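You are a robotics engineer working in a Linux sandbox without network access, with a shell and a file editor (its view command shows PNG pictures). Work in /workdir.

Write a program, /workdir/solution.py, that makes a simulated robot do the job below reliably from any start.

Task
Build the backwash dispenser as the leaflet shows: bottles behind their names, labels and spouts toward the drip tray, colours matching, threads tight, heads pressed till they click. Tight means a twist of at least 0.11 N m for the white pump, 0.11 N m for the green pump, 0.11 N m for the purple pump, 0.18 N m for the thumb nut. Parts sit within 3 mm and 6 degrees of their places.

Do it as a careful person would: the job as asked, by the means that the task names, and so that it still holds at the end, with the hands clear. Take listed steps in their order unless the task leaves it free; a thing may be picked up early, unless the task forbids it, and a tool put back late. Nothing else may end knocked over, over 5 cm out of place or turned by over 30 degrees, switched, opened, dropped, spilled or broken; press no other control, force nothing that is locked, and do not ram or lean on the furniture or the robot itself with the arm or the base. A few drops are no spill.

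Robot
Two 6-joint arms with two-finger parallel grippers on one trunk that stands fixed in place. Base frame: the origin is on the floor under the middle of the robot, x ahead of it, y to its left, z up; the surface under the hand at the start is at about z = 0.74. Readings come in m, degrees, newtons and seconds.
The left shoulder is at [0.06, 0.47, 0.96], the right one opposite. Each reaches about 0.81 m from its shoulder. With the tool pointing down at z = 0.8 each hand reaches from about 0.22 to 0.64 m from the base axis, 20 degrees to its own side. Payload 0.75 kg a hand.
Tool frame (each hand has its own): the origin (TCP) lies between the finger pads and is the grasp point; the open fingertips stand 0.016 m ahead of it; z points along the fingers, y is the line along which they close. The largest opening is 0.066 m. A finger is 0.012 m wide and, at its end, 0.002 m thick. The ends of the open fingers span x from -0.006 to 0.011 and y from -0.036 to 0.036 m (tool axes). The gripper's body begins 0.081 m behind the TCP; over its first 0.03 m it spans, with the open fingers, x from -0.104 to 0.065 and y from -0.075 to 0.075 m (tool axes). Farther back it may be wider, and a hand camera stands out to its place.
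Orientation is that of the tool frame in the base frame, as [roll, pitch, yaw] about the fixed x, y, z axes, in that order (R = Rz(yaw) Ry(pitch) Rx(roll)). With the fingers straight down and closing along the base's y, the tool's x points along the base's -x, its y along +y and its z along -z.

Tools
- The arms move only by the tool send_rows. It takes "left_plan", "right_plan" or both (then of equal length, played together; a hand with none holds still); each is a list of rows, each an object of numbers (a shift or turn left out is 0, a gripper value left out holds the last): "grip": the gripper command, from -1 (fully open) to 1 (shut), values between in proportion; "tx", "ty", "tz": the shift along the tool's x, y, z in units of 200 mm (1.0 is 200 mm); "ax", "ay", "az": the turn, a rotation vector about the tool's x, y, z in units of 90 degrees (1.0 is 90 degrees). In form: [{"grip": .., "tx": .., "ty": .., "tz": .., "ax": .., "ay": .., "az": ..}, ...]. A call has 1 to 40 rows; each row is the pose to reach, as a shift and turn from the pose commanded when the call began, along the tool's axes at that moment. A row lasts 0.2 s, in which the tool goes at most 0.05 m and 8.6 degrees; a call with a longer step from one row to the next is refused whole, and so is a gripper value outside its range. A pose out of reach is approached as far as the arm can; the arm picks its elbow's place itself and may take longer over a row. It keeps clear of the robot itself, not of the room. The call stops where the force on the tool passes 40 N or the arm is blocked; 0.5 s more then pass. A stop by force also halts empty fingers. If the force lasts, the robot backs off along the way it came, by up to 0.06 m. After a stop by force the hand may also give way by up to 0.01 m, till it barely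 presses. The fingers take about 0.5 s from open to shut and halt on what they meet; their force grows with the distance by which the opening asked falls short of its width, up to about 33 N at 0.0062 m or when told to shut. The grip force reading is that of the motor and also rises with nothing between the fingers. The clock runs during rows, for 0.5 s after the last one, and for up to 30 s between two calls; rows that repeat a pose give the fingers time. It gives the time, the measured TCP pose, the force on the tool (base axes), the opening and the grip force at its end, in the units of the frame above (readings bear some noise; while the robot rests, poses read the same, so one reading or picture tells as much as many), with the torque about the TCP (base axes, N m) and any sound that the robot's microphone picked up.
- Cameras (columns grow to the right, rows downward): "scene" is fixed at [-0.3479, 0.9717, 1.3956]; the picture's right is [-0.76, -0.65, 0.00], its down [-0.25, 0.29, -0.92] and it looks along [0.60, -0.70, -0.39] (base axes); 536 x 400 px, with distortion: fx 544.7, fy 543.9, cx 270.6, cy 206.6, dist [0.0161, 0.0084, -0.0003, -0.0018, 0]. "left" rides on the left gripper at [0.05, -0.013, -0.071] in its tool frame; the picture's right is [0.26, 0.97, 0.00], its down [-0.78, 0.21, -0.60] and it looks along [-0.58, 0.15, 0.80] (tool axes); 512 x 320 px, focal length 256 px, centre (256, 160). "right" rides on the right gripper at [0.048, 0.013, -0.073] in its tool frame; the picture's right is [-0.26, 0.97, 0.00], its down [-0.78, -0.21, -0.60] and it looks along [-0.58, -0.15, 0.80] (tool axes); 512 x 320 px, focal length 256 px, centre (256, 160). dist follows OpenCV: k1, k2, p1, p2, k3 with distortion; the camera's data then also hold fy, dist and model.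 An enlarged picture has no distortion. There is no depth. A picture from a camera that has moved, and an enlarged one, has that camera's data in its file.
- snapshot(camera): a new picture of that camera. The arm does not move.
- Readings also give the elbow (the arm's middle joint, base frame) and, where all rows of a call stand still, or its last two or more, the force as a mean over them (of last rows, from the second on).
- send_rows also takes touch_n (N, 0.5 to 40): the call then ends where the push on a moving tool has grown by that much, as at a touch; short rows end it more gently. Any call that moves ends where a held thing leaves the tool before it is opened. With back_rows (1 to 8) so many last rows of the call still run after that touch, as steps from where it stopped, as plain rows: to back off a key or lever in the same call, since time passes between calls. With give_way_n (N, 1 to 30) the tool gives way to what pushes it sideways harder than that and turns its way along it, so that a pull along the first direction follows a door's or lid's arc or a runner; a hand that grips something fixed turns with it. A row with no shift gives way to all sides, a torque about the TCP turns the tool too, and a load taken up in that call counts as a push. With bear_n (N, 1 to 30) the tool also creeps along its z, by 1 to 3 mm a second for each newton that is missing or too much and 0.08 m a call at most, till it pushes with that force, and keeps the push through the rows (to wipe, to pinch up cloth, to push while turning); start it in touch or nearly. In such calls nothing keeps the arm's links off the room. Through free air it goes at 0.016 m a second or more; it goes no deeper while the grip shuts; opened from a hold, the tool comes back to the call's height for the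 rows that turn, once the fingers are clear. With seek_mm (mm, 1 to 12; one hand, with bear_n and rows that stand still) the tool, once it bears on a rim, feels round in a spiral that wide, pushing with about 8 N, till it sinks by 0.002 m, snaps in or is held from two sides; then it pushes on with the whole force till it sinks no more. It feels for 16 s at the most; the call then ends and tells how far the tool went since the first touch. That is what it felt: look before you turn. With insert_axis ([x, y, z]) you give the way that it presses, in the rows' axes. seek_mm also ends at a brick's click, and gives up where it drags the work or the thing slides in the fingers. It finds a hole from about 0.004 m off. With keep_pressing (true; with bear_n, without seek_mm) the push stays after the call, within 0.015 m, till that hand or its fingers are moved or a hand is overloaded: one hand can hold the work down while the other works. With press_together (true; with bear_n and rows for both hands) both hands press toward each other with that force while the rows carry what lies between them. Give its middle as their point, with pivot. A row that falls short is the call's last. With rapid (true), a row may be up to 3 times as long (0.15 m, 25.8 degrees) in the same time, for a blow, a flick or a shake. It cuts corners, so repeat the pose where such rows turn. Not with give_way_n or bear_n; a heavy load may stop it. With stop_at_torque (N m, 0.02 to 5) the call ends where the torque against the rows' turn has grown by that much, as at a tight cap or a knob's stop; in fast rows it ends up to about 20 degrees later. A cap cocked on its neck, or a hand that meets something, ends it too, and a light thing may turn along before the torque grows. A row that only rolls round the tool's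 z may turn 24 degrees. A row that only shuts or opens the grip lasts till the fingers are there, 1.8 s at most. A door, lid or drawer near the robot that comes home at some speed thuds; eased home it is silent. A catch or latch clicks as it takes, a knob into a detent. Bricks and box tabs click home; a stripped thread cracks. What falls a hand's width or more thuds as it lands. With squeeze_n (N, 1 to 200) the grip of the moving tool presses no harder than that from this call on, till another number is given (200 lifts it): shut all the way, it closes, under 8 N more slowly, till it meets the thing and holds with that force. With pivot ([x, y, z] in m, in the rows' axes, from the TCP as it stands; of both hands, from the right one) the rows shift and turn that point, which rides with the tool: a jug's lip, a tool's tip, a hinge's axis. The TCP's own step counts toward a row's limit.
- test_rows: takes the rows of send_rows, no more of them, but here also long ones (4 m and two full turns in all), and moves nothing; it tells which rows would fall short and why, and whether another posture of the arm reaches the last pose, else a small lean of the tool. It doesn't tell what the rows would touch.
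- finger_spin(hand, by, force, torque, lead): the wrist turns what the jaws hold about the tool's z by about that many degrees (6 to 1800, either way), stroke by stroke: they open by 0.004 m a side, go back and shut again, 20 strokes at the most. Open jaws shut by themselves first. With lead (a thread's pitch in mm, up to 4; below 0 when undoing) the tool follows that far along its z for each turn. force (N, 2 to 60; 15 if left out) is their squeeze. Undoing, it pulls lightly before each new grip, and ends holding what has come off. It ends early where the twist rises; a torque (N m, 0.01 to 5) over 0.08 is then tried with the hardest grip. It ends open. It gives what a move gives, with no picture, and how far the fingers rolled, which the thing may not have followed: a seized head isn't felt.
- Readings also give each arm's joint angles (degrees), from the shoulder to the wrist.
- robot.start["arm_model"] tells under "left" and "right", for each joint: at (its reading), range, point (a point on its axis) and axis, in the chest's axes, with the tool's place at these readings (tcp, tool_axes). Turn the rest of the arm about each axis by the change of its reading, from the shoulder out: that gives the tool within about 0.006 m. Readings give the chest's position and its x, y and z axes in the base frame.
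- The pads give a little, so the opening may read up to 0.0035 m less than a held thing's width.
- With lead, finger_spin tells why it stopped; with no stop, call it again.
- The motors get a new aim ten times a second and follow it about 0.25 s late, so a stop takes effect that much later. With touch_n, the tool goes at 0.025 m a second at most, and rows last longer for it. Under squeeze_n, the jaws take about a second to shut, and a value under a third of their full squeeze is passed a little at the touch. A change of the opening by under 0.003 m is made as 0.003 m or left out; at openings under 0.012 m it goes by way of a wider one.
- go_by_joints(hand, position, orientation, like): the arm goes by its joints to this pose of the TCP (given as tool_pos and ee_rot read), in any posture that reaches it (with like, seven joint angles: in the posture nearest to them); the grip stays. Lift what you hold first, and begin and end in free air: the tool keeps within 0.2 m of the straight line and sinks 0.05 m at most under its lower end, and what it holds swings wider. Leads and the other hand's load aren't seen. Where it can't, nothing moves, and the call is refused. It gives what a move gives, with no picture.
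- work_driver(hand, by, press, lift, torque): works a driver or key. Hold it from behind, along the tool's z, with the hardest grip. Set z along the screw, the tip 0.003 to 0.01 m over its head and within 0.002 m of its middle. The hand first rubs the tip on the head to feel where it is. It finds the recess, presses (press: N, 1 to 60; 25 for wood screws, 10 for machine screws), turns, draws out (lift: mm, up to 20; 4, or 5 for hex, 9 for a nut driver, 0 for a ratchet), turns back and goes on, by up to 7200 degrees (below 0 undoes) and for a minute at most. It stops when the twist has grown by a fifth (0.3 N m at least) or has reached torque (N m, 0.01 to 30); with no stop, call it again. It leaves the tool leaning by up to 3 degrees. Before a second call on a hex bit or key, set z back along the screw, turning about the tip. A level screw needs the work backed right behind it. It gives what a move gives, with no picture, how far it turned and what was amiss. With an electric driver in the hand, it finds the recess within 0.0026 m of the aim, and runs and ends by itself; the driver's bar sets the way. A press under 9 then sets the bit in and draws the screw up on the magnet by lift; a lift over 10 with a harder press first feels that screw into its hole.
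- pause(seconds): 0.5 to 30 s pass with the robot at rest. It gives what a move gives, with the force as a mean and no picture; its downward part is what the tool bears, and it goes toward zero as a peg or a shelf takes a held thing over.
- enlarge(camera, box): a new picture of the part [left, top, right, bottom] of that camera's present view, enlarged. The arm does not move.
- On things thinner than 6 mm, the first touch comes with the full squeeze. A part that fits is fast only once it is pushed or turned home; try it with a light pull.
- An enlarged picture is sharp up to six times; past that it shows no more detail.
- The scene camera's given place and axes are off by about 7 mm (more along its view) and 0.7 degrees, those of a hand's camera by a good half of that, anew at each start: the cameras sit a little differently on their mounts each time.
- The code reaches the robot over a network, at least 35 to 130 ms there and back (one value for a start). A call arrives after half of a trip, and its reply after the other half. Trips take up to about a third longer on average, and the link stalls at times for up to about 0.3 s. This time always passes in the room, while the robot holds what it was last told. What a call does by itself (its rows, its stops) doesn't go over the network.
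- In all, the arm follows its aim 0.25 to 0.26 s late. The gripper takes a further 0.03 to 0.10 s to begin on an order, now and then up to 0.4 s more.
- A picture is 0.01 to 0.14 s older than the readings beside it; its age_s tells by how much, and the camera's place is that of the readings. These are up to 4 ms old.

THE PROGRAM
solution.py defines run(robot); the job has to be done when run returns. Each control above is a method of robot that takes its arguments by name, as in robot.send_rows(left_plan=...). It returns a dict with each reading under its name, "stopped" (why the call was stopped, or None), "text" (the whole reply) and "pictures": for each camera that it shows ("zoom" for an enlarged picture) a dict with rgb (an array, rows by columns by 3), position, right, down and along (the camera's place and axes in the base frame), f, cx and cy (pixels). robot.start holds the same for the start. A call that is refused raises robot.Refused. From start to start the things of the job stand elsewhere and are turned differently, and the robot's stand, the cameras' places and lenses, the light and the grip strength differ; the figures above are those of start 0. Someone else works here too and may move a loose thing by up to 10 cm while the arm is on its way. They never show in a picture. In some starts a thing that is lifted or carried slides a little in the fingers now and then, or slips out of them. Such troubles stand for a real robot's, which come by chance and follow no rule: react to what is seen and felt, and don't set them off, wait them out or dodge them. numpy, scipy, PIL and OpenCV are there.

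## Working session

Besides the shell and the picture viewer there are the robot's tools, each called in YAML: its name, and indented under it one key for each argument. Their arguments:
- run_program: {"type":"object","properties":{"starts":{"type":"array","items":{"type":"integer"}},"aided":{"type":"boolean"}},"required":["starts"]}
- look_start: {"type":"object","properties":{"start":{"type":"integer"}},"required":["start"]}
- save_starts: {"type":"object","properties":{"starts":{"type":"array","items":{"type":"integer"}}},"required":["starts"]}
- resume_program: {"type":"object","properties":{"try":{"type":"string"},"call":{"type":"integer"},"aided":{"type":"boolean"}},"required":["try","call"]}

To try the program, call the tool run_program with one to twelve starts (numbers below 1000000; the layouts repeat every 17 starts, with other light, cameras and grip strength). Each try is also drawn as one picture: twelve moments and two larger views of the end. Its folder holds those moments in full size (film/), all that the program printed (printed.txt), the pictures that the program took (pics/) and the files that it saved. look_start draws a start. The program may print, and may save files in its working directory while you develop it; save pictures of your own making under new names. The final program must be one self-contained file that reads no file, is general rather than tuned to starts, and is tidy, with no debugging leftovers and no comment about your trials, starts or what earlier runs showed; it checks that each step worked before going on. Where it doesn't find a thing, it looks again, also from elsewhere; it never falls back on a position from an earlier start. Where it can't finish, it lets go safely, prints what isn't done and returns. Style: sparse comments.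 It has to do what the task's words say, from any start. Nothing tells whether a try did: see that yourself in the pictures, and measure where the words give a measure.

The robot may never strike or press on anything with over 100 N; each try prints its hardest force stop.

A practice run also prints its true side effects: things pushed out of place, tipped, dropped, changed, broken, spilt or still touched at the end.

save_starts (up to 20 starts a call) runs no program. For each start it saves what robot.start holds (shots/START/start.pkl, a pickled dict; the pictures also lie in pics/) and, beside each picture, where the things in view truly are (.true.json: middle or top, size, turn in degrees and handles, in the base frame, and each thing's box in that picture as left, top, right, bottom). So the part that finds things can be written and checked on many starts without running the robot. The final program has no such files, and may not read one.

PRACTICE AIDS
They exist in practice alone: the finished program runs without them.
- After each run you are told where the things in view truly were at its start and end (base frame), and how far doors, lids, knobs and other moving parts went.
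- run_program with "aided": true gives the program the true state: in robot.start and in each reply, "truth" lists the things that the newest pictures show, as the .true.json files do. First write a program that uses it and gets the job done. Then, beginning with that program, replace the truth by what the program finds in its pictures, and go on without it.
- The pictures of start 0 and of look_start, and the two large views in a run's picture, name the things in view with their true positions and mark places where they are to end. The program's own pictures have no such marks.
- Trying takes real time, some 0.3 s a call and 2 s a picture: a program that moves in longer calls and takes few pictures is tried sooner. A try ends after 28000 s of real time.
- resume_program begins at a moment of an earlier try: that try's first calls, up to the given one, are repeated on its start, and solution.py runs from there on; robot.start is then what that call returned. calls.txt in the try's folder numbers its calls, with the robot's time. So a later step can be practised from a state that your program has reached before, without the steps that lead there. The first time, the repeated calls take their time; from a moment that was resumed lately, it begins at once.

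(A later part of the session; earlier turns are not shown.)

```bash
cd /workdir && cat src/a_math.py src/b_shape.py src/c_models.py
```

```text
"""Builds the backwash dispenser with two arms, guided by the hand cameras."""
import functools
import itertools

import cv2
import numpy as np
from scipy import ndimage
from scipy.optimize import least_squares
from scipy.spatial import ConvexHull
from scipy.spatial.transform import Rotation

MM = 0.001
DEG = np.pi / 180
TABLE = 0.74
EX, EY, EZ = np.eye(3)


# ---------------------------------------------------------------- poses

def rot(v):
    return cv2.Rodrigues(np.asarray(v, float))[0]


def rvec(R):
    v = np.array([R[2, 1] - R[1, 2], R[0, 2] - R[2, 0], R[1, 0] - R[0, 1]]) / 2
    s, c = np.sqrt(v @ v), (R[0, 0] + R[1, 1] + R[2, 2] - 1) / 2
    if s < 1e-6:
        return v if c > 0 else Rotation.from_matrix(R[:3, :3]).as_rotvec()
    return v * np.arctan2(s, c) / s


def norm(v):
    return np.linalg.norm(v, axis=-1)


def unit(v):
    v = np.asarray(v, float)
    return v / (norm(v)[..., None] + 1e-12)


def frame(R=None, p=(0, 0, 0)):
    T = np.eye(4)
    if R is not None:
        T[:3, :3] = R[:3, :3]
    T[:3, 3] = p
    return T


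def shift(x=0.0, y=0.0, z=0.0):
    return frame(None, (x, y, z))


def turn(axis, degrees):
    return frame(rot(np.asarray(axis, float) * degrees * DEG))


def flat(x, y, z, yaw):
    return frame(turn(EZ, yaw), (x, y, z))


def inv(T):
    return frame(T[:3, :3].T, -T[:3, :3].T @ T[:3, 3])


def apply(T, X):
    return np.asarray(X, float) @ T[:3, :3].T + T[:3, 3]


def twist(T):
    return np.r_[T[:3, 3], rvec(T)]


def untwist(d):
    return frame(rot(d[3:]), d[:3])


def wrap(a, period=360):
    return (a + period / 2) % period - period / 2


def heading(v):
    return np.arctan2(v[1], v[0]) / DEG


def yaw_of(T):
    return heading(T[:2, 0])


def angle(a, b):
    return np.arccos(np.clip(unit(a) @ unit(b), -1, 1)) / DEG


def align(a, b):
    """The smallest rotation that takes direction a to b."""
    axis = np.cross(a, b)
    if norm(axis) < 1e-9:
        axis = np.cross(a, EX if abs(unit(a)[0]) < 0.9 else EY)
    return turn(unit(axis), angle(a, b))


def about(point, T):
    return shift(*point) @ T @ shift(*-np.asarray(point))


def between(A, B, s):
    R = A[:3, :3] @ rot(s * rvec(A[:3, :3].T @ B[:3, :3]))
    return frame(R, A[:3, 3] + s * (B[:3, 3] - A[:3, 3]))


def glide(A, B, s):
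    """The pose a share of the way along the level arc from A to B."""
    a = yaw_of(B @ inv(A))
    chord = apply(turn(EZ, (s - 1) * a / 2), (B - A)[:3, 3]) * s * np.sinc(s * a / 360) / np.sinc(a / 360)
    return frame(turn(EZ, s * a) @ A, A[:3, 3] + chord)


def steps(A, B, mm, degrees):
    d = twist(inv(A) @ B)
    n = int(max(norm(d[:3]) / (mm * MM), norm(d[3:]) / (degrees * DEG))) + 1
    return [between(A, B, k / n) for k in range(1, n)] + [B]


def margins(mm, degrees):
    return np.r_[np.ones(3) * mm * MM, np.ones(3) * degrees * DEG]


def spread(mm, degrees):
    """A pose covariance from standard deviations."""
    return np.diag(margins(mm, degrees) ** 2)


def reframe(T):
    """Maps a small motion given in the axes of T to the axes that T is given in."""
    return np.kron(np.eye(2), T[:3, :3])


# ---------------------------------------------------------------- shapes

OWN, WHITE, GREEN, PURPLE, BRASS, WOOD, AMBER, DARK, BARE = 0, 1, 2, 4, 8, 16, 32, 64, 128
TINTS = dict(white=WHITE, green=GREEN, purple=PURPLE)


class Shape:
    """Convex solids (to hide and to hit), edges (to fit) and coloured spots (to recognise), given in mm.

    An edge has an outer side, a rounding radius and a polarity (1: brighter outside).
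    """

    def __init__(self):
        self.hulls, self.rows, self.spots, self.tints = [], [], np.zeros((0, 3)), np.zeros(0, int)

    def paint(self, tint, x, y, z):
        X = np.array(list(itertools.product(*map(np.atleast_1d, (x, y, z))))) * MM
        self.spots, self.tints = np.r_[self.spots, X], np.r_[self.tints, [tint] * len(X)]

    def hull(self, points):
        self.hulls.append(np.array(points, float) * MM)

    def box(self, x, y, z):
        self.hull(list(itertools.product(x, y, z)))

    def rod(self, a, b, ra, rb=None, outline=1.0, pol=0):
        rb = ra if rb is None else rb
        a, b = np.array(a, float), np.array(b, float)
        t = np.arange(12) * np.pi / 6
        rim = apply(align(EZ, b - a), np.c_[np.cos(t), np.sin(t), 0 * t])
        self.hull(np.r_[a + ra * rim, b + rb * rim])
        for side in (1, -1) if outline else ():
            self.edge(a, b, (0, 0, 0), (side * ra, side * rb), pol, outline)

    def drum(self, z0, z1, r0, r1=None, at=(0, 0), **kw):
        self.rod((*at, z0), (*at, z1), r0, r1, **kw)

    def curve(self, points, tangents, out, radius, pol, weight):
        n = len(points)
        one = np.ones((n, 1))
        self.rows.append(np.c_[points * MM, unit(tangents) * one, out * one, radius * MM * np.ones(n),
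                               pol * one, weight * one, np.arange(n) - n // 2, len(self.rows) * one])

    def count(self, length):
        return max(2, int(length + 0.5))

    def edge(self, a, b, out, radius=0.0, pol=0, weight=1.0):
        a, b = np.array(a, float), np.array(b, float)
        n = self.count(norm(b - a))
        s = (np.arange(n) + 0.5) / n
        self.curve(a + s[:, None] * (b - a), b - a, np.array(out), np.interp(s, (0, 1), np.ones(2) * radius),
                   pol, weight)

    def ring(self, z, r, at=(0, 0), up=0.0, radius=0.0, pol=0, weight=1.0):
        n = self.count(2 * np.pi * r)
        t = np.arange(n) * 2 * np.pi / n
        out = np.c_[np.cos(t), np.sin(t), 0 * t]
        self.curve((r - radius) * out + (*at, z - radius * np.sign(up)), np.cross(EZ, out), out + up * EZ,
                   radius, pol, weight)

    def rect(self, x, y, z, up=0.0, radius=0.0, pol=0, weight=1.0, trim=0.5):
        z = z - radius * np.sign(up)
        for i, s in enumerate((-1, 1)):
            u, v = x[i] - s * radius, y[i] - s * radius
            self.edge((u, y[0] + trim, z), (u, y[1] - trim, z), (s, 0, up), radius, pol, weight)
            self.edge((x[0] + trim, v, z), (x[1] - trim, v, z), (0, s, up), radius, pol, weight)

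    def uprights(self, x, y, z, radius=0.0, pol=0, weight=1.0):
        for (u, a), (v, b) in itertools.product(zip(x, (-1, 1)), zip(y, (-1, 1))):
            u, v = u - a * radius, v - b * radius
            self.edge((u, v, z[0]), (u, v, z[1]), (a, b, 0), radius, pol, weight)

    def block(self, x, y, z, radius=0.0, pol=0, weight=1.0, foot=0.5):
        self.box(x, y, z)
        self.rect(x, y, z[1], 1, radius, pol, weight, radius + 0.5)
        self.uprights(x, y, (z[0] + radius, z[1] - radius), radius, pol, weight)
        if foot:
            self.rect(x, y, z[0], -1, radius, pol, weight * foot, radius + 0.5)

    def walls(self, x, y, z, thick, bevel=0.0):
        X, Y = (x[0] - thick, x[1] + thick), (y[0] - thick, y[1] + thick)
        heights = (z[0], z[1] - bevel, *z)
        for i in (0, 1):
            self.hull([(u, v, w) for v in Y for u, w in zip((x[i], x[i], X[i], X[i]), heights)])
            self.hull([(u, v, w) for u in X for v, w in zip((y[i], y[i], Y[i], Y[i]), heights)])
        return X, Y

    def done(self):
        planes = [np.unique(ConvexHull(h).equations.round(6), axis=0) for h in self.hulls]
        self.planes = np.vstack(planes).astype(np.float32)
        self.starts = np.cumsum([0] + [len(p) for p in planes[:-1]])
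        self.corners = np.vstack(self.hulls)
        self.lo, self.hi = self.corners.min(0), self.corners.max(0)
        self.middle = (self.lo + self.hi) / 2
        self.radius = norm(self.corners - self.middle).max()
        self.edges = np.vstack(self.rows) if self.rows else np.zeros((0, 14))
        return self

    def points(self):
        step, out = np.clip(self.radius / 12, 4 * MM, 20 * MM), []
        for hull in self.hulls:
            X = []
            for a, b, c in hull[ConvexHull(hull).simplices]:
                n = int(2 * norm(np.array([a - b, b - c, c - a])).max() / step) + 1
                i, j = np.tril_indices(n + 1)
                X.append(a + np.outer(i / n, b - a) + np.outer(j / n, c - b))
            X = np.vstack(X)
            X = X[np.argsort(-norm((X - hull.mean(0)) / np.ptp(hull, axis=0)))]
            out.append(X[np.unique(np.round(X / step), axis=0, return_index=True)[1]])
        return np.vstack(out)

    def distance(self, X):
        """A lower bound on each point's distance to the shape; negative inside."""
        d = X.astype(np.float32) @ self.planes[:, :3].T + self.planes[:, 3]
        return np.maximum.reduceat(d, self.starts, axis=1).min(1)

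    def hides(self, eye, X, grow):
        """Whether the shape, grown by some length, lies between the eye and each point."""
        a = self.planes[:, :3] @ eye.astype(np.float32) + self.planes[:, 3] - np.float32(grow)
        b = (X - eye).astype(np.float32) @ self.planes[:, :3].T + np.float32(1e-12)
        t = -a / b
        enter = np.maximum.reduceat(np.where(b < 0, t, 0), self.starts, axis=1)
        leave = np.minimum.reduceat(np.where(b > 0, t, 1), self.starts, axis=1)
        return (np.maximum(enter, 0) < np.minimum(leave, 1)).any(1)


def pm(half, middle=0.0):
    return middle - half, middle + half


class Node:
    """A pose relative to a parent, with a shape if it is a body."""

    def __init__(self, rel, parent=None, shape=None, eye=None):
        self.rel, self.parent, self.shape, self.colour = rel, parent, shape, None
        self.eye = eye      # a camera that the body carries, and hides nothing from

    @property
    def T(self):
        return self.rel if self.parent is None else self.parent.T @ self.rel

    @T.setter
    def T(self, T):
        self.rel = T if self.parent is None else inv(self.parent.T) @ T

    @property
    def p(self):
        return self.T[:3, 3]

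    @property
    def middle(self):
        return apply(self.T, self.shape.middle)

    @property
    def tints(self):
        return np.where(self.shape.tints == OWN, TINTS.get(self.colour, 0), self.shape.tints)

    def attach(self, parent):
        T = self.T
        self.parent = parent
        self.T = T

    def chain(self):
        return [self] + (self.parent.chain() if self.parent else [])



# ---------------------------------------------------------------- the parts and the hand (mm)
# The stand's x points away from the robot, its y to the left. Labels and spouts face -x.

PLATE, ROW, PITCH, POST, TRAY_X = 12.0, 36.0, 70.0, 128.0, -24.0
BAR_Z, STUD_TOP, NECK_TOP = 108.0, 128.0, 136.0


def built(build, *args):
    s = Shape()
    build(s, *args)
    return s.done()


def stand_shape(s):
    s.block(pm(75.85), pm(145.7), (3.7, PLATE), 1.1, pol=1)
    pockets = [(TRAY_X, 0, 23.8, 106.8, 18.3)]
    for y in (-PITCH, 0, PITCH):
        s.rect((-72.3, -55.65), pm(31.4, y), 12.6, pol=-1)
        pockets.append((ROW, y, 27.65, 27.65, 21.2))
    for x, y, width, length, z in pockets:
        s.rect(pm(width, x), pm(length, y), z - 2.6, weight=0.25)
        s.rect(*s.walls(pm(width, x), pm(length, y), (PLATE, z), 2, 2.6), z, weight=0.25)
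    for y in (-POST, POST):
        s.drum(PLATE, BAR_Z, 6.3, at=(ROW, y))
        s.ring(BAR_Z, 6.3, (ROW, y), 1)
        s.drum(BAR_Z, STUD_TOP - 1.5, 2.95, at=(ROW, y))
        s.ring(STUD_TOP, 2.6, (ROW, y), 1, 1.5)


def bottle_shape(s, label):
    s.paint(AMBER, (-14, 0, 14), (-14, 0, 14), 90)
    s.hull([(a * x, b * y, z) for a in (-1, 1) for b in (-1, 1) for w, z in ((26, 0), (26, 92), (22, 96))
            for x, y in ((w, w - 4), (w - 4, w))])
    s.uprights(pm(26.05), pm(26.05), (3, 92), 8.8)
    s.rect(pm(26), pm(26), 0, -1, 3.2, trim=6)
    s.rect(pm(26), pm(26), 94.2, 1, 3.2, trim=6)
    s.drum(96, 124, 12.3)
    s.ring(124, 12.3, up=1)
    s.ring(124, 8.8, pol=1)
    for k, z in ((-1, 17.5), (1, 77.8)) if label else ():
        s.edge((-26, k * 18.3, 17.5), (-26, k * 18.3, 77.8), (0, k, 0), pol=-1)
        s.edge((-26, -18, z), (-26, 18, z), (0, 0, k), pol=-1)


def bar_shape(s):
    s.paint(WHITE, pm(11), (-138, -115, -95, -35, 35, 95, 115, 138), 7)
    s.block(pm(21), pm(144), (0, 8))
    for y, r in ((-PITCH, 13.3), (0, 13.3), (PITCH, 13.3), (-POST, 3.4), (POST, 3.4)):
        s.ring(8, r, (0, y))


def tray_shape(s):
    s.paint(DARK, pm(12), (-98, -75, -40, 0, 40, 75, 98), 9)
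    s.box(pm(23), pm(105), (0, 2.5))
    s.walls(pm(21), pm(103), (0, 16.5), 2)
    s.rect(pm(23.2), pm(105.1), 18.3, 1, 2.7, trim=3)
    s.rect(pm(23.2), pm(105.1), 0, -1, 2.7, weight=0.4, trim=3)
    for k in (-1, 1):
        s.edge((k * 21, -100, 16.5), (k * 21, 100, 16.5), (-k, 0, 1))
        s.edge((-18, k * 103, 16.5), (18, k * 103, 16.5), (0, -k, 1))


def grid_shape(s):
    s.paint(DARK, 0, (-39, -31, 31, 39), 23)
    s.paint(WHITE | DARK, pm(10), (-95, -65, 0, 65, 95), 12)
    s.box(pm(19), pm(101), (0, 14))
    s.rect(pm(19.1), pm(101), 14, 1)
    s.rect(pm(19.1), pm(101), 0, -1, 0.2, weight=0.5)
    for y in (-35, 35):
        s.block(pm(7.5), pm(12, y), (14, 30.3), 3.7, pol=1, weight=2, foot=0.3)
    for x in (-14, -7, 0, 7, 14):
        s.rect(pm(2, x), pm(96.5), 14, pol=1, weight=0.15)


def nut_shape(s):
    s.paint(BRASS, pm(6), pm(6), 11)
    s.drum(4.6, 16.5, 13.7)
    s.drum(0, 4.6, 8, outline=0)
    s.ring(17, 13.7, up=1, radius=1.5)
    s.ring(4.6, 13.7, up=-1, weight=0.7)
    s.ring(17, 3.1, weight=2)
    s.ring(0, 3.1, weight=2)
    s.ring(0, 8, up=-1)


def head_shape(s):
    s.paint(OWN, pm(5), pm(5), 12)
    s.paint(OWN, (-20, -26, -32, -37), 0, 15)
    s.drum(14, 19, 12.8)
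    s.drum(0, 14, 10.9)
    s.ring(19, 12.8, up=1, radius=1.4)
    s.ring(14, 12.8, up=-1, weight=0.4)
    s.ring(0, 10.9, up=-1)
    s.rod((-12.5, 0, 15.1), (-39, 0, 15.1), 3.05)
    s.rod((-39, 0, 15.1), (-44.5, 0, 11.5), 3.05)


def pump_shape(s):
    s.paint(OWN, pm(7), pm(7), 11)
    s.paint(WHITE, 0, 0, (-15, -25, -55, -80))
    s.drum(0, 19, 16.7)
    s.ring(19.4, 16.7, up=1, radius=1.1)
    s.ring(0, 16.7, up=-1)
    s.drum(19.4, 29.3, 6.8)
    s.ring(29.3, 6.8, up=1)
    s.drum(29.3, 39.7, 4.1)
    s.ring(40.1, 4.1, up=1, radius=0.7)
    s.drum(-24, 0, 7.55)
    s.drum(-36, -24, 2.7, 7.55)
    s.drum(-98, -36, 2.7)
    s.ring(-99, 2.7, up=-1, radius=1.5)


def holder_shape(s):
    s.paint(WOOD, pm(11), pm(31), 109)
    s.paint(WOOD, 0, pm(91), (35, 80))
    s.block(pm(35), pm(95), (0, 9.3), weight=0.6)
    s.block(pm(21.8), pm(94.3), (105.2, 113))
    for y in (pm(3.7, -90.6), pm(3.7, 90.6)):
        s.box(pm(21.8), y, (9.3, 105.2))
        s.uprights(pm(21.8), y, (9.3, 105.2))
    for y in (-62, 0, 62):
        s.ring(113, 8.3, (0, y))


def rest_shape(s):
    s.box(pm(8), pm(105), (0, 12))
    for y in (-99, 99):
        s.box(pm(30), pm(6, y), (0, 14))


def leaflet_shape(s):
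    s.paint(WHITE, 8, (-190, -15, 20, 190), 14)
    s.hull([(x, y, z) for y in pm(210) for x, z in ((0, 0), (193, 0), (153, 265))])
    up = apply(turn(EY, -60), EX)
    for across, along, pol in ((pm(210), (0, 306), -1), ((-168, -35), (12, 79), 1)):
        for k, y, v in zip((-1, 1), across, along):
            s.edge(y * EY + along[0] * up, y * EY + along[1] * up, k * EY, pol=pol)
            s.edge(across[0] * EY + v * up, across[1] * EY + v * up, k * up, pol=pol)


@functools.lru_cache
def finger_shape(gap, grow=0.0):
    s = Shape()
    for k in (1, -1):
        def slab(x, y, z):
            return [(u + a, k * (gap / 2 + v + b), z) for u, a in zip(x, pm(grow)) for v, b in zip(y, pm(grow))]
        tip, root = slab((-0.7, 9.1), (0, 2.1), 15.6 + grow), slab((-20.9, 20.3), (5.6, 26.4), -40)
        s.hull(tip + root)
        s.hull(root + slab((-28, 28), (5.6, 28), -50) + slab((-22, 22), (5.6, 26), -73))
        s.edge(tip[0], tip[2], (0, -k, 1), pol=1, weight=2)
        s.edge(tip[0], root[0], (-1, -k, 0), pol=1)
        s.edge(tip[3], root[3], (1, k, 0), pol=1)
    return s.done()


@functools.lru_cache
def hand_shape(gap, side):
    """The hand, with its body a little too large; without a gap, the body alone."""
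    s = Shape()
    s.hulls = [] if gap is None else list(finger_shape(gap).hulls)
    s.box(pm(23), pm(77), (-103, -73))
    s.hull([(x, y, z) for y in pm(24) for x, z in ((-30, -150), (-30, -103), (-97, -84), (-107, -100), (-107, -140))])
    s.hull([(x, y, z) for y in pm(14, -14 * side) for x, z in ((20, -78), (51, -67), (67, -79), (57, -94), (20, -94))])
    s.box(pm(35), pm(36), (-235, -100))
    return s.done()


SHAPES = dict(stand=built(stand_shape), tray=built(tray_shape), grid=built(grid_shape), bar=built(bar_shape),
              bottle=built(bottle_shape, False), labelled=built(bottle_shape, True), nut=built(nut_shape),
              pump=built(pump_shape), head=built(head_shape), holder=built(holder_shape),
              names=built(Shape.box, (-72, -56), pm(102), (12, 12.6)), rest=built(rest_shape), leaflet=built(leaflet_shape))


class Part(Node):
    def __init__(self, kind, T, colour=None):
        super().__init__(T, None, SHAPES[kind])
        self.kind, self.colour = kind, colour
        self.faces = {0, 1, 2, 3}       # where a bottle's label may be
        self.fallen = False             # whether it may lie any way up, and on other things

    def __repr__(self):
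        return f'{self.colour} {self.kind}' if self.colour else self.kind
```

```bash
cd /workdir && cat src/e_arm.py
```

```text
# ---------------------------------------------------------------- arms

UPPER, ELBOW_SET, FOREARM, HAND = 0.3, 0.06, 0.3, 0.2
FLANGE = np.array([[0, 0, 1.0], [0, 1, 0], [-1, 0, 0]])
DOWN = frame(np.diag([-1.0, 1, -1]))
PLAY = np.array([0.3, 0.7, 0.33, 0.07, 0.13, 0.22])     # degrees by which friction holds each joint back
SAG = np.array([0, -0.8, 0.35, 0, -0.55, 0])            # degrees by which weight does
STIFF = np.array([200, 220, 200, 200, 200, 20]) * DEG ** 2      # J per square degree
WIDEST = 66


class Trouble(Exception):
    pass


def pointing(azimuth, tilt, roll=0.0):
    return turn(EZ, azimuth) @ turn(EY, -tilt) @ DOWN @ turn(EZ, roll)


def strain(Q):
    """How awkward postures are; infinite where the arm should not go."""
    waist, shoulder, elbow, roll, bend, spin = np.moveaxis(Q, -1, 0)
    ok = ((abs(waist) < 85) & (shoulder > -50) & (shoulder < 67) & (elbow > 33) & (elbow < 150)
          & (abs(roll) < 171) & (bend > 9) & (bend < 122) & (abs(spin) < 171))
    excess = [(shoulder - 55) / 7, (62 - elbow) / 14, (elbow - 130) / 12, (abs(roll) - 140) / 16,
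              (30 - bend) / 9, (bend - 105) / 9, (abs(spin) - 145) / 13]
    return np.where(ok, (np.maximum(excess, 0) ** 2).sum(0), np.inf)


def possible(Q):
    return ((Q > (-90, -55, 28, -175, 8, -175)) & (Q < (90, 69, 152, 175, 122, 175))).all()


class Arm:
    def __init__(self, link, name):
        self.link, self.name, self.side = link, name, 1 if name == 'left' else -1
        self.shoulder = np.array([0.06, 0.47 * self.side, 0]) + link.reading['chest position']
        self.parking = self.ik(shift(0.3, 0.39 * self.side, 1.12) @ pointing(-18 * self.side, 10))
        self.errors = np.zeros(9)
        self.fix = np.zeros(6)
        self.hand = Node(np.eye(4))
        self.fingers, self.pinch = Node(np.eye(4), self.hand), Node(np.eye(4), self.hand)
        self.held, self.origin, self.width, self.casts, self.astray = None, None, 0, [], False
        self.update()
        start = link.robot.start['pictures'][name]
        axes = Rotation.from_matrix(np.c_[start['right'], start['down'], start['along']]).as_matrix()
        self.camera = Node(inv(self.read) @ frame(axes, start['position']), self.hand)
        self.body = Node(np.eye(4), self.hand, hand_shape(None, self.side), self.camera)
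        self.rest_here()
        self.map_view(Picture(start, self.camera))

    def __repr__(self):
        return self.name

    @property
    def load(self):
        return self.pinch.rel @ self.held.rel

    @property
    def empty(self):
        return self.gap < self.width / 2

    def fk(self, q):
        A = turn(EZ, q[0]) @ turn(EY, q[1])
        F = shift(*self.shoulder) @ A @ shift(ELBOW_SET, 0, UPPER) @ turn(EY, q[2] - 90) @ shift(FOREARM)
        return F @ turn(EX, q[3]) @ turn(EY, q[4]) @ turn(EX, q[5]) @ frame(FLANGE, (HAND, 0, 0))

    def ik(self, T):
        w = T[..., :3, 3] - HAND * T[..., :3, 2] - self.shoulder
        upper, d = np.hypot(UPPER, ELBOW_SET), norm(w)
        waist, rise = np.arctan2(w[..., 1], w[..., 0]), np.arcsin(w[..., 2] / d)
        lift = np.arccos(np.clip((upper ** 2 + d * d - FOREARM ** 2) / (2 * upper * d), -1, 1))
        pitch = np.arccos(np.clip((FOREARM ** 2 + d * d - upper ** 2) / (2 * FOREARM * d), -1, 1)) - rise
        shoulder = np.arctan2(UPPER, ELBOW_SET) - rise - lift
        x, y, z = np.moveaxis(T[..., :3, :3] @ FLANGE.T, (-2, -1), (0, 1))
        x, y = x * np.cos(waist) + y * np.sin(waist), y * np.cos(waist) - x * np.sin(waist)
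        x, z = x * np.cos(pitch) - z * np.sin(pitch), z * np.cos(pitch) + x * np.sin(pitch)
        return np.stack([waist, shoulder, pitch - shoulder + np.pi / 2, np.arctan2(y[0], -z[0]),
                         np.arccos(np.clip(x[0], -1, 1)), np.arctan2(x[1], x[2])], -1) / DEG

    def offsets(self, q, errors=None):
        """How far the joints truly are from their readings."""
        e = self.errors if errors is None else errors
        a = np.moveaxis(q, -1, 0) * DEG
        pitch = a[1] + a[2] - np.pi / 2
        droop = np.cos(pitch) * np.cos(a[4]) * np.cos(a[3]) - np.sin(pitch) * np.sin(a[4])
        return e[:6] + np.stack([0 * pitch, e[6] * (np.sin(a[1] + 0.2) - 0.6), e[7] * (np.cos(pitch) - 0.85),
                                 -e[8] * np.cos(pitch) * np.sin(a[4]) * np.sin(a[3]), e[8] * droop, 0 * pitch], -1)

    def pose(self, q):
        T = self.fk(q + self.offsets(q))
        return frame(rot(self.fix[3:]) @ T[:3, :3], T[:3, 3] + self.fix[:3])

    def joints(self, T):
        """The joint readings at which the hand truly is at T."""
        T = np.array(T)
        T[..., :3, :3] = rot(-self.fix[3:]) @ T[..., :3, :3]
        T[..., :3, 3] -= self.fix[:3]
        q = self.ik(T)
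        return q - self.offsets(q - self.offsets(q))

    def load_at(self, q):
        return apply(self.pose(q) @ self.load, self.held.shape.middle)

    def bearing(self, q, X, slack):
        """The posture like q that has the load at X, tilted by at most some degrees."""
        T = self.pose(q) @ self.load
        T = turn(unit(np.cross(T[:3, 2], EZ)), max(angle(T[:3, 2], EZ) - slack, 0)) @ T
        return self.joints(shift(*X - apply(T, self.held.shape.middle)) @ T @ inv(self.load))

    def model(self):
        return self.fk(self.q + self.offsets(self.q))

    def trust_sight(self):
        T, M = self.hand.rel, self.model()
        self.fix = np.r_[T[:3, 3] - M[:3, 3], rvec(T[:3, :3] @ M[:3, :3].T)]

    def trust_joints(self):
        self.fix = np.zeros(6)
        self.update()

    def update(self):
        def get(key):
            return np.array(self.link.reading[f'{self.name}_{key}'], float)
        self.read = frame(Rotation.from_euler('xyz', get('ee_rot'), degrees=True).as_matrix(), get('tool_pos'))
        self.q = self.ik(self.read)
        self.flipped = get('joint angles')[5] < 0
        self.gap, self.force, self.torque = get('finger_gap') / MM, get('contact_force'), get('wrist_torque')
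        self.hand.rel = self.pose(self.q)
        self.fingers.shape = finger_shape(round(float(self.gap)), 0.8)

    def rest_here(self):
        self.command, self.bias, self.taut = self.fk(self.q + SAG), SAG.copy(), np.zeros(6)

    def rebase(self):
        """Puts what the bias has learnt down to an error in the reckoned command, which adds up from row to row."""
        self.command, self.bias = self.fk(self.ik(self.command) + SAG - self.bias), SAG.copy()

    def send(self, poses, gap=None, **options):
        """Plays commanded poses; gives the reason if the robot stopped short."""
        poses = [T for A, B in zip([self.command] + poses, poses) for T in steps(A, B, 48, 8.3)]
        for i in range(0, len(poses), 40):
            rows = [dict(zip(('tx', 'ty', 'tz', 'ax', 'ay', 'az'),
                             (twist(inv(self.command) @ T) / np.repeat([0.2, np.pi / 2], 3)).round(7).tolist()))
                    for T in poses[i:i + 40]]
            if gap is not None:
                rows[0]['grip'] = float(np.clip(1 - 2 * gap / WIDEST, -1, 1))
            reply = self.link.call('send_rows', **{self.name + '_plan': rows}, **options)
            stopped = reply['stopped']
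            self.command = poses[i:i + 40][-1]
            if not stopped and 'out of reach' in reply['text']:
                stopped, self.astray = 'out of reach', True
            if stopped:
                self.rest_here()
            if self.held and gap is None and self.empty:
                raise Trouble(f'the {self.held} slipped out')
            if stopped:
                return stopped

    def grip(self, gap, squeeze=200, rows=1):
        self.send([self.command] * rows, gap, squeeze_n=squeeze)

    def follow(self, way, speed=1.0, free=True, rest=0, **options):
        """Goes through joint readings, leading each joint by what friction and weight take off it."""
        aims, last = [self.ik(self.command)], self.q
        learning = min(0.4 + np.abs(way[-1] - last).max() / 15, 1)
        for q in way:
            self.taut = np.clip(self.taut + (q - last) / 0.12, -1, 1)
            aims.append(q + self.bias + self.taut * PLAY)
            last = q
        aims = np.array(aims)
        s = np.linspace(0, len(way), 4 * len(way) + int(np.abs(np.diff(aims, axis=0)).sum() / 3) + 1)

        def at(s):
            return [self.fk(q) for q in np.array([np.interp(s, range(len(aims)), a) for a in aims.T]).T]
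        fine = at(s)
        d = np.array([twist(inv(A) @ B) for A, B in zip(fine, fine[1:])])
        time = np.r_[0, np.cumsum(np.maximum(norm(d[:, :3]) / 0.04, norm(d[:, 3:]) / (7.5 * DEG)))]
        n = int(time[-1] / speed) + 1
        pace = np.r_[0.35, 0.7, np.ones(n - 2), 0.7, 0.35] if n > 3 else np.ones(n)
        poses = at(np.interp(np.cumsum(pace) / pace.sum() * time[-1], time, s))
        stopped = self.send(poses[:-1] + [fine[-1]] * (1 + rest), **options)
        if free and not stopped:
            self.bias += learning * (np.clip(aims[-1] - self.q - self.taut * PLAY, -4, 4) - self.bias)
        return stopped

    def relax(self):
        """Takes the strain off whatever the hand holds."""
        self.bias, self.taut = SAG.copy(), np.zeros(6)
        self.follow([self.q], 0.3, free=False)

    def slide(self, T, speed=0.25, via=(), **options):
        way = self.joints([S for A, B in zip([self.hand.T, *via], [*via, T]) for S in steps(A, B, 8, 4)])
        if np.abs(np.diff(np.vstack([self.q, way]), axis=0)).max() > 45 or way[:, 2].min() < 20:
            raise Trouble(f'the {self.name} arm cannot get there')
        stopped = self.follow(way, speed, **options)
        self.rebase()
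        return stopped

    def miss(self, T, point):
        """What takes the hand to T: the shift of a point of it and a turn, in the room's axes."""
        H = self.hand.T
        return np.r_[apply(T, point) - apply(H, point), rvec(T[:3, :3] @ H[:3, :3].T)]

    def jacobian(self, point):
        return np.array([self.miss(self.pose(self.q + 0.01 * d), point) / 0.01 for d in np.eye(6)]).T

    def edge(self, T, scale, point):
        """One short step toward T that spares joints which would first have to take up their play."""
        miss, J, best = self.miss(T, point) / scale, self.jacobian(point) / scale[:, None], None
        for use in itertools.product((0, 1), repeat=3):
            use = np.r_[use, 1, 1, 1]
            A = J * use
            step = np.linalg.solve(A.T @ A + 0.02 * np.eye(6), A.T @ miss)
            doubt = use * (0.05 + 0.15 * PLAY * (1 - self.taut * np.sign(step)))
            cost = ((miss - A @ step) ** 2).sum() + ((J * doubt) ** 2).sum()
            if best is None or cost < best[0]:
                best = cost, step
        return self.follow([self.q + best[1]])

    def settle(self, T, scale, point=(0, 0, 0), tries=5):
        for _ in range(tries):
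            if np.abs(self.miss(T, point) / scale).max() < 1 or self.edge(T, scale, point):
                break
        return np.abs(self.miss(T, point) / scale).max() < 1

    def sink(self, T, scale, point, step=3 * MM, patience=4):
        """Lowers the hand to T in short steps, keeping it right over T; tells whether nothing held it up."""
        lowest, stalled, bias = np.inf, 0, self.bias.copy()
        while stalled <= patience:
            miss = self.miss(T, point)
            height = -miss[2]
            if height < 0.8 * MM:
                return True
            stalled += 1
            if height < lowest - 0.3 * step:
                lowest, stalled, bias = height, 0, self.bias.copy()
            down = step if np.abs(miss / scale)[:2].max() < 1.5 else 0.4 * step
            if self.edge(shift(z=max(height - down, -MM)) @ T, scale, point):
                break
        self.bias = bias
        return False

    def wiggle(self, T, point, force, radius=0.0, yaw=0.0, rows=36):
        """Presses straight down while the hand spirals round the upright through T, and comes back to it."""
        J, scale, miss = self.jacobian(point), margins(0.3, (1.5, 1.5, 0.2)), self.miss(T, point) * (1, 1, 0, 1, 1, 1)
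        steer = np.linalg.pinv(J / scale[:, None] * (1, 0, 1, 1, 1, 1), 1e-3) / scale
        poses, last = [], self.q
        for k in range(1, rows + 1):
            reach = radius * MM * np.interp(k / rows, (0, 0.85, 1), (0.2, 1, 0))
            d = reach * np.cos(0.7 * k), reach * np.sin(0.7 * k), 0, 0, 0, yaw * DEG * np.sin(k * 4 * np.pi / rows)
            q = self.q + steer @ (miss + d) - J[2] * force * min(k / 3, 1) / STIFF
            self.taut, last = np.clip(self.taut + (q - last) / 0.12, -1, 1), q
            poses.append(self.fk(q + self.bias + self.taut * PLAY))
        return self.send(poses)

    def reset(self, q):
        """Goes by the joints, so that the wrist is bent the usual way and the command is within reach."""
        T = self.fk(q)
        like = np.insert(q * (-self.side, 1, 1, -self.side, 1, -self.side), 2, 0)
        self.link.call('go_by_joints', hand=self.name, position=T[:3, 3].tolist(), like=like.tolist(),
                       orientation=Rotation.from_matrix(T[:3, :3]).as_euler('xyz', degrees=True).tolist())
        self.astray = False
        self.rest_here()

    def map_view(self, wide):
        u = np.mgrid[4:wide.size[0]:8, 4:wide.size[1]:8].transpose(1, 2, 0)
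        X = self.camera.p + 0.3 * wide.rays(u.reshape(-1, 2))
        free = ~hidden(self.camera.p, X, [self.fingers], grow=1.5 * MM).reshape(u.shape[:2])
        self.view = free & wide.inside(u, 10), wide.f / 8, wide.centre / 8

    def sees(self, c):
        """Whether points, given in the camera's axes, show in the picture past the open fingers."""
        free, f, centre = self.view
        u = np.clip(c[..., :2] / np.maximum(c[..., 2:], 1e-4) * f + centre, 0, np.array(free.shape) - 1).astype(int)
        return free[u[..., 0], u[..., 1]]

    def picture(self, box=None):
        if box is not None:
            reply = self.link.call('enlarge', camera=self.name, box=[int(v) for v in box])
            return Picture(reply['pictures']['zoom'], self.camera)
        wide = Picture(self.link.call('snapshot', camera=self.name)['pictures'][self.name], self.camera)
        if self.casts:
            wide.classify(np.median(self.casts, axis=0))
        return wide

    def enlarge(self, wide, X, most=4.0):
        """A closer picture of the points X, in a list; none if they fill the wide one."""
        u = np.clip(wide.project(X), 0, wide.size)
        share = max((np.ptp(u, axis=0) / wide.size).max() + 0.06, 1 / most)
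        if share > 0.75:
            return []
        half = share * wide.size / 2
        middle = np.clip((u.min(0) + u.max(0)) / 2, half, wide.size - half)
        return [self.picture([*middle - half, *middle + half])]


class Link:
    def __init__(self, robot):
        self.robot, self.reading, self.heard = robot, dict(robot.start), ''
        self.arms = [Arm(self, 'left'), Arm(self, 'right')]

    def call(self, name, **arguments):
        try:
            reply = getattr(self.robot, name)(**arguments)
        except self.robot.Refused as refusal:
            raise Trouble(f'{name} was refused: {refusal}')
        self.reading.update({key: value for key, value in reply.items() if key != 'pictures'})
        self.heard += str(reply.get('heard') or '')
        for arm in self.arms:
            arm.update()
        return reply
```

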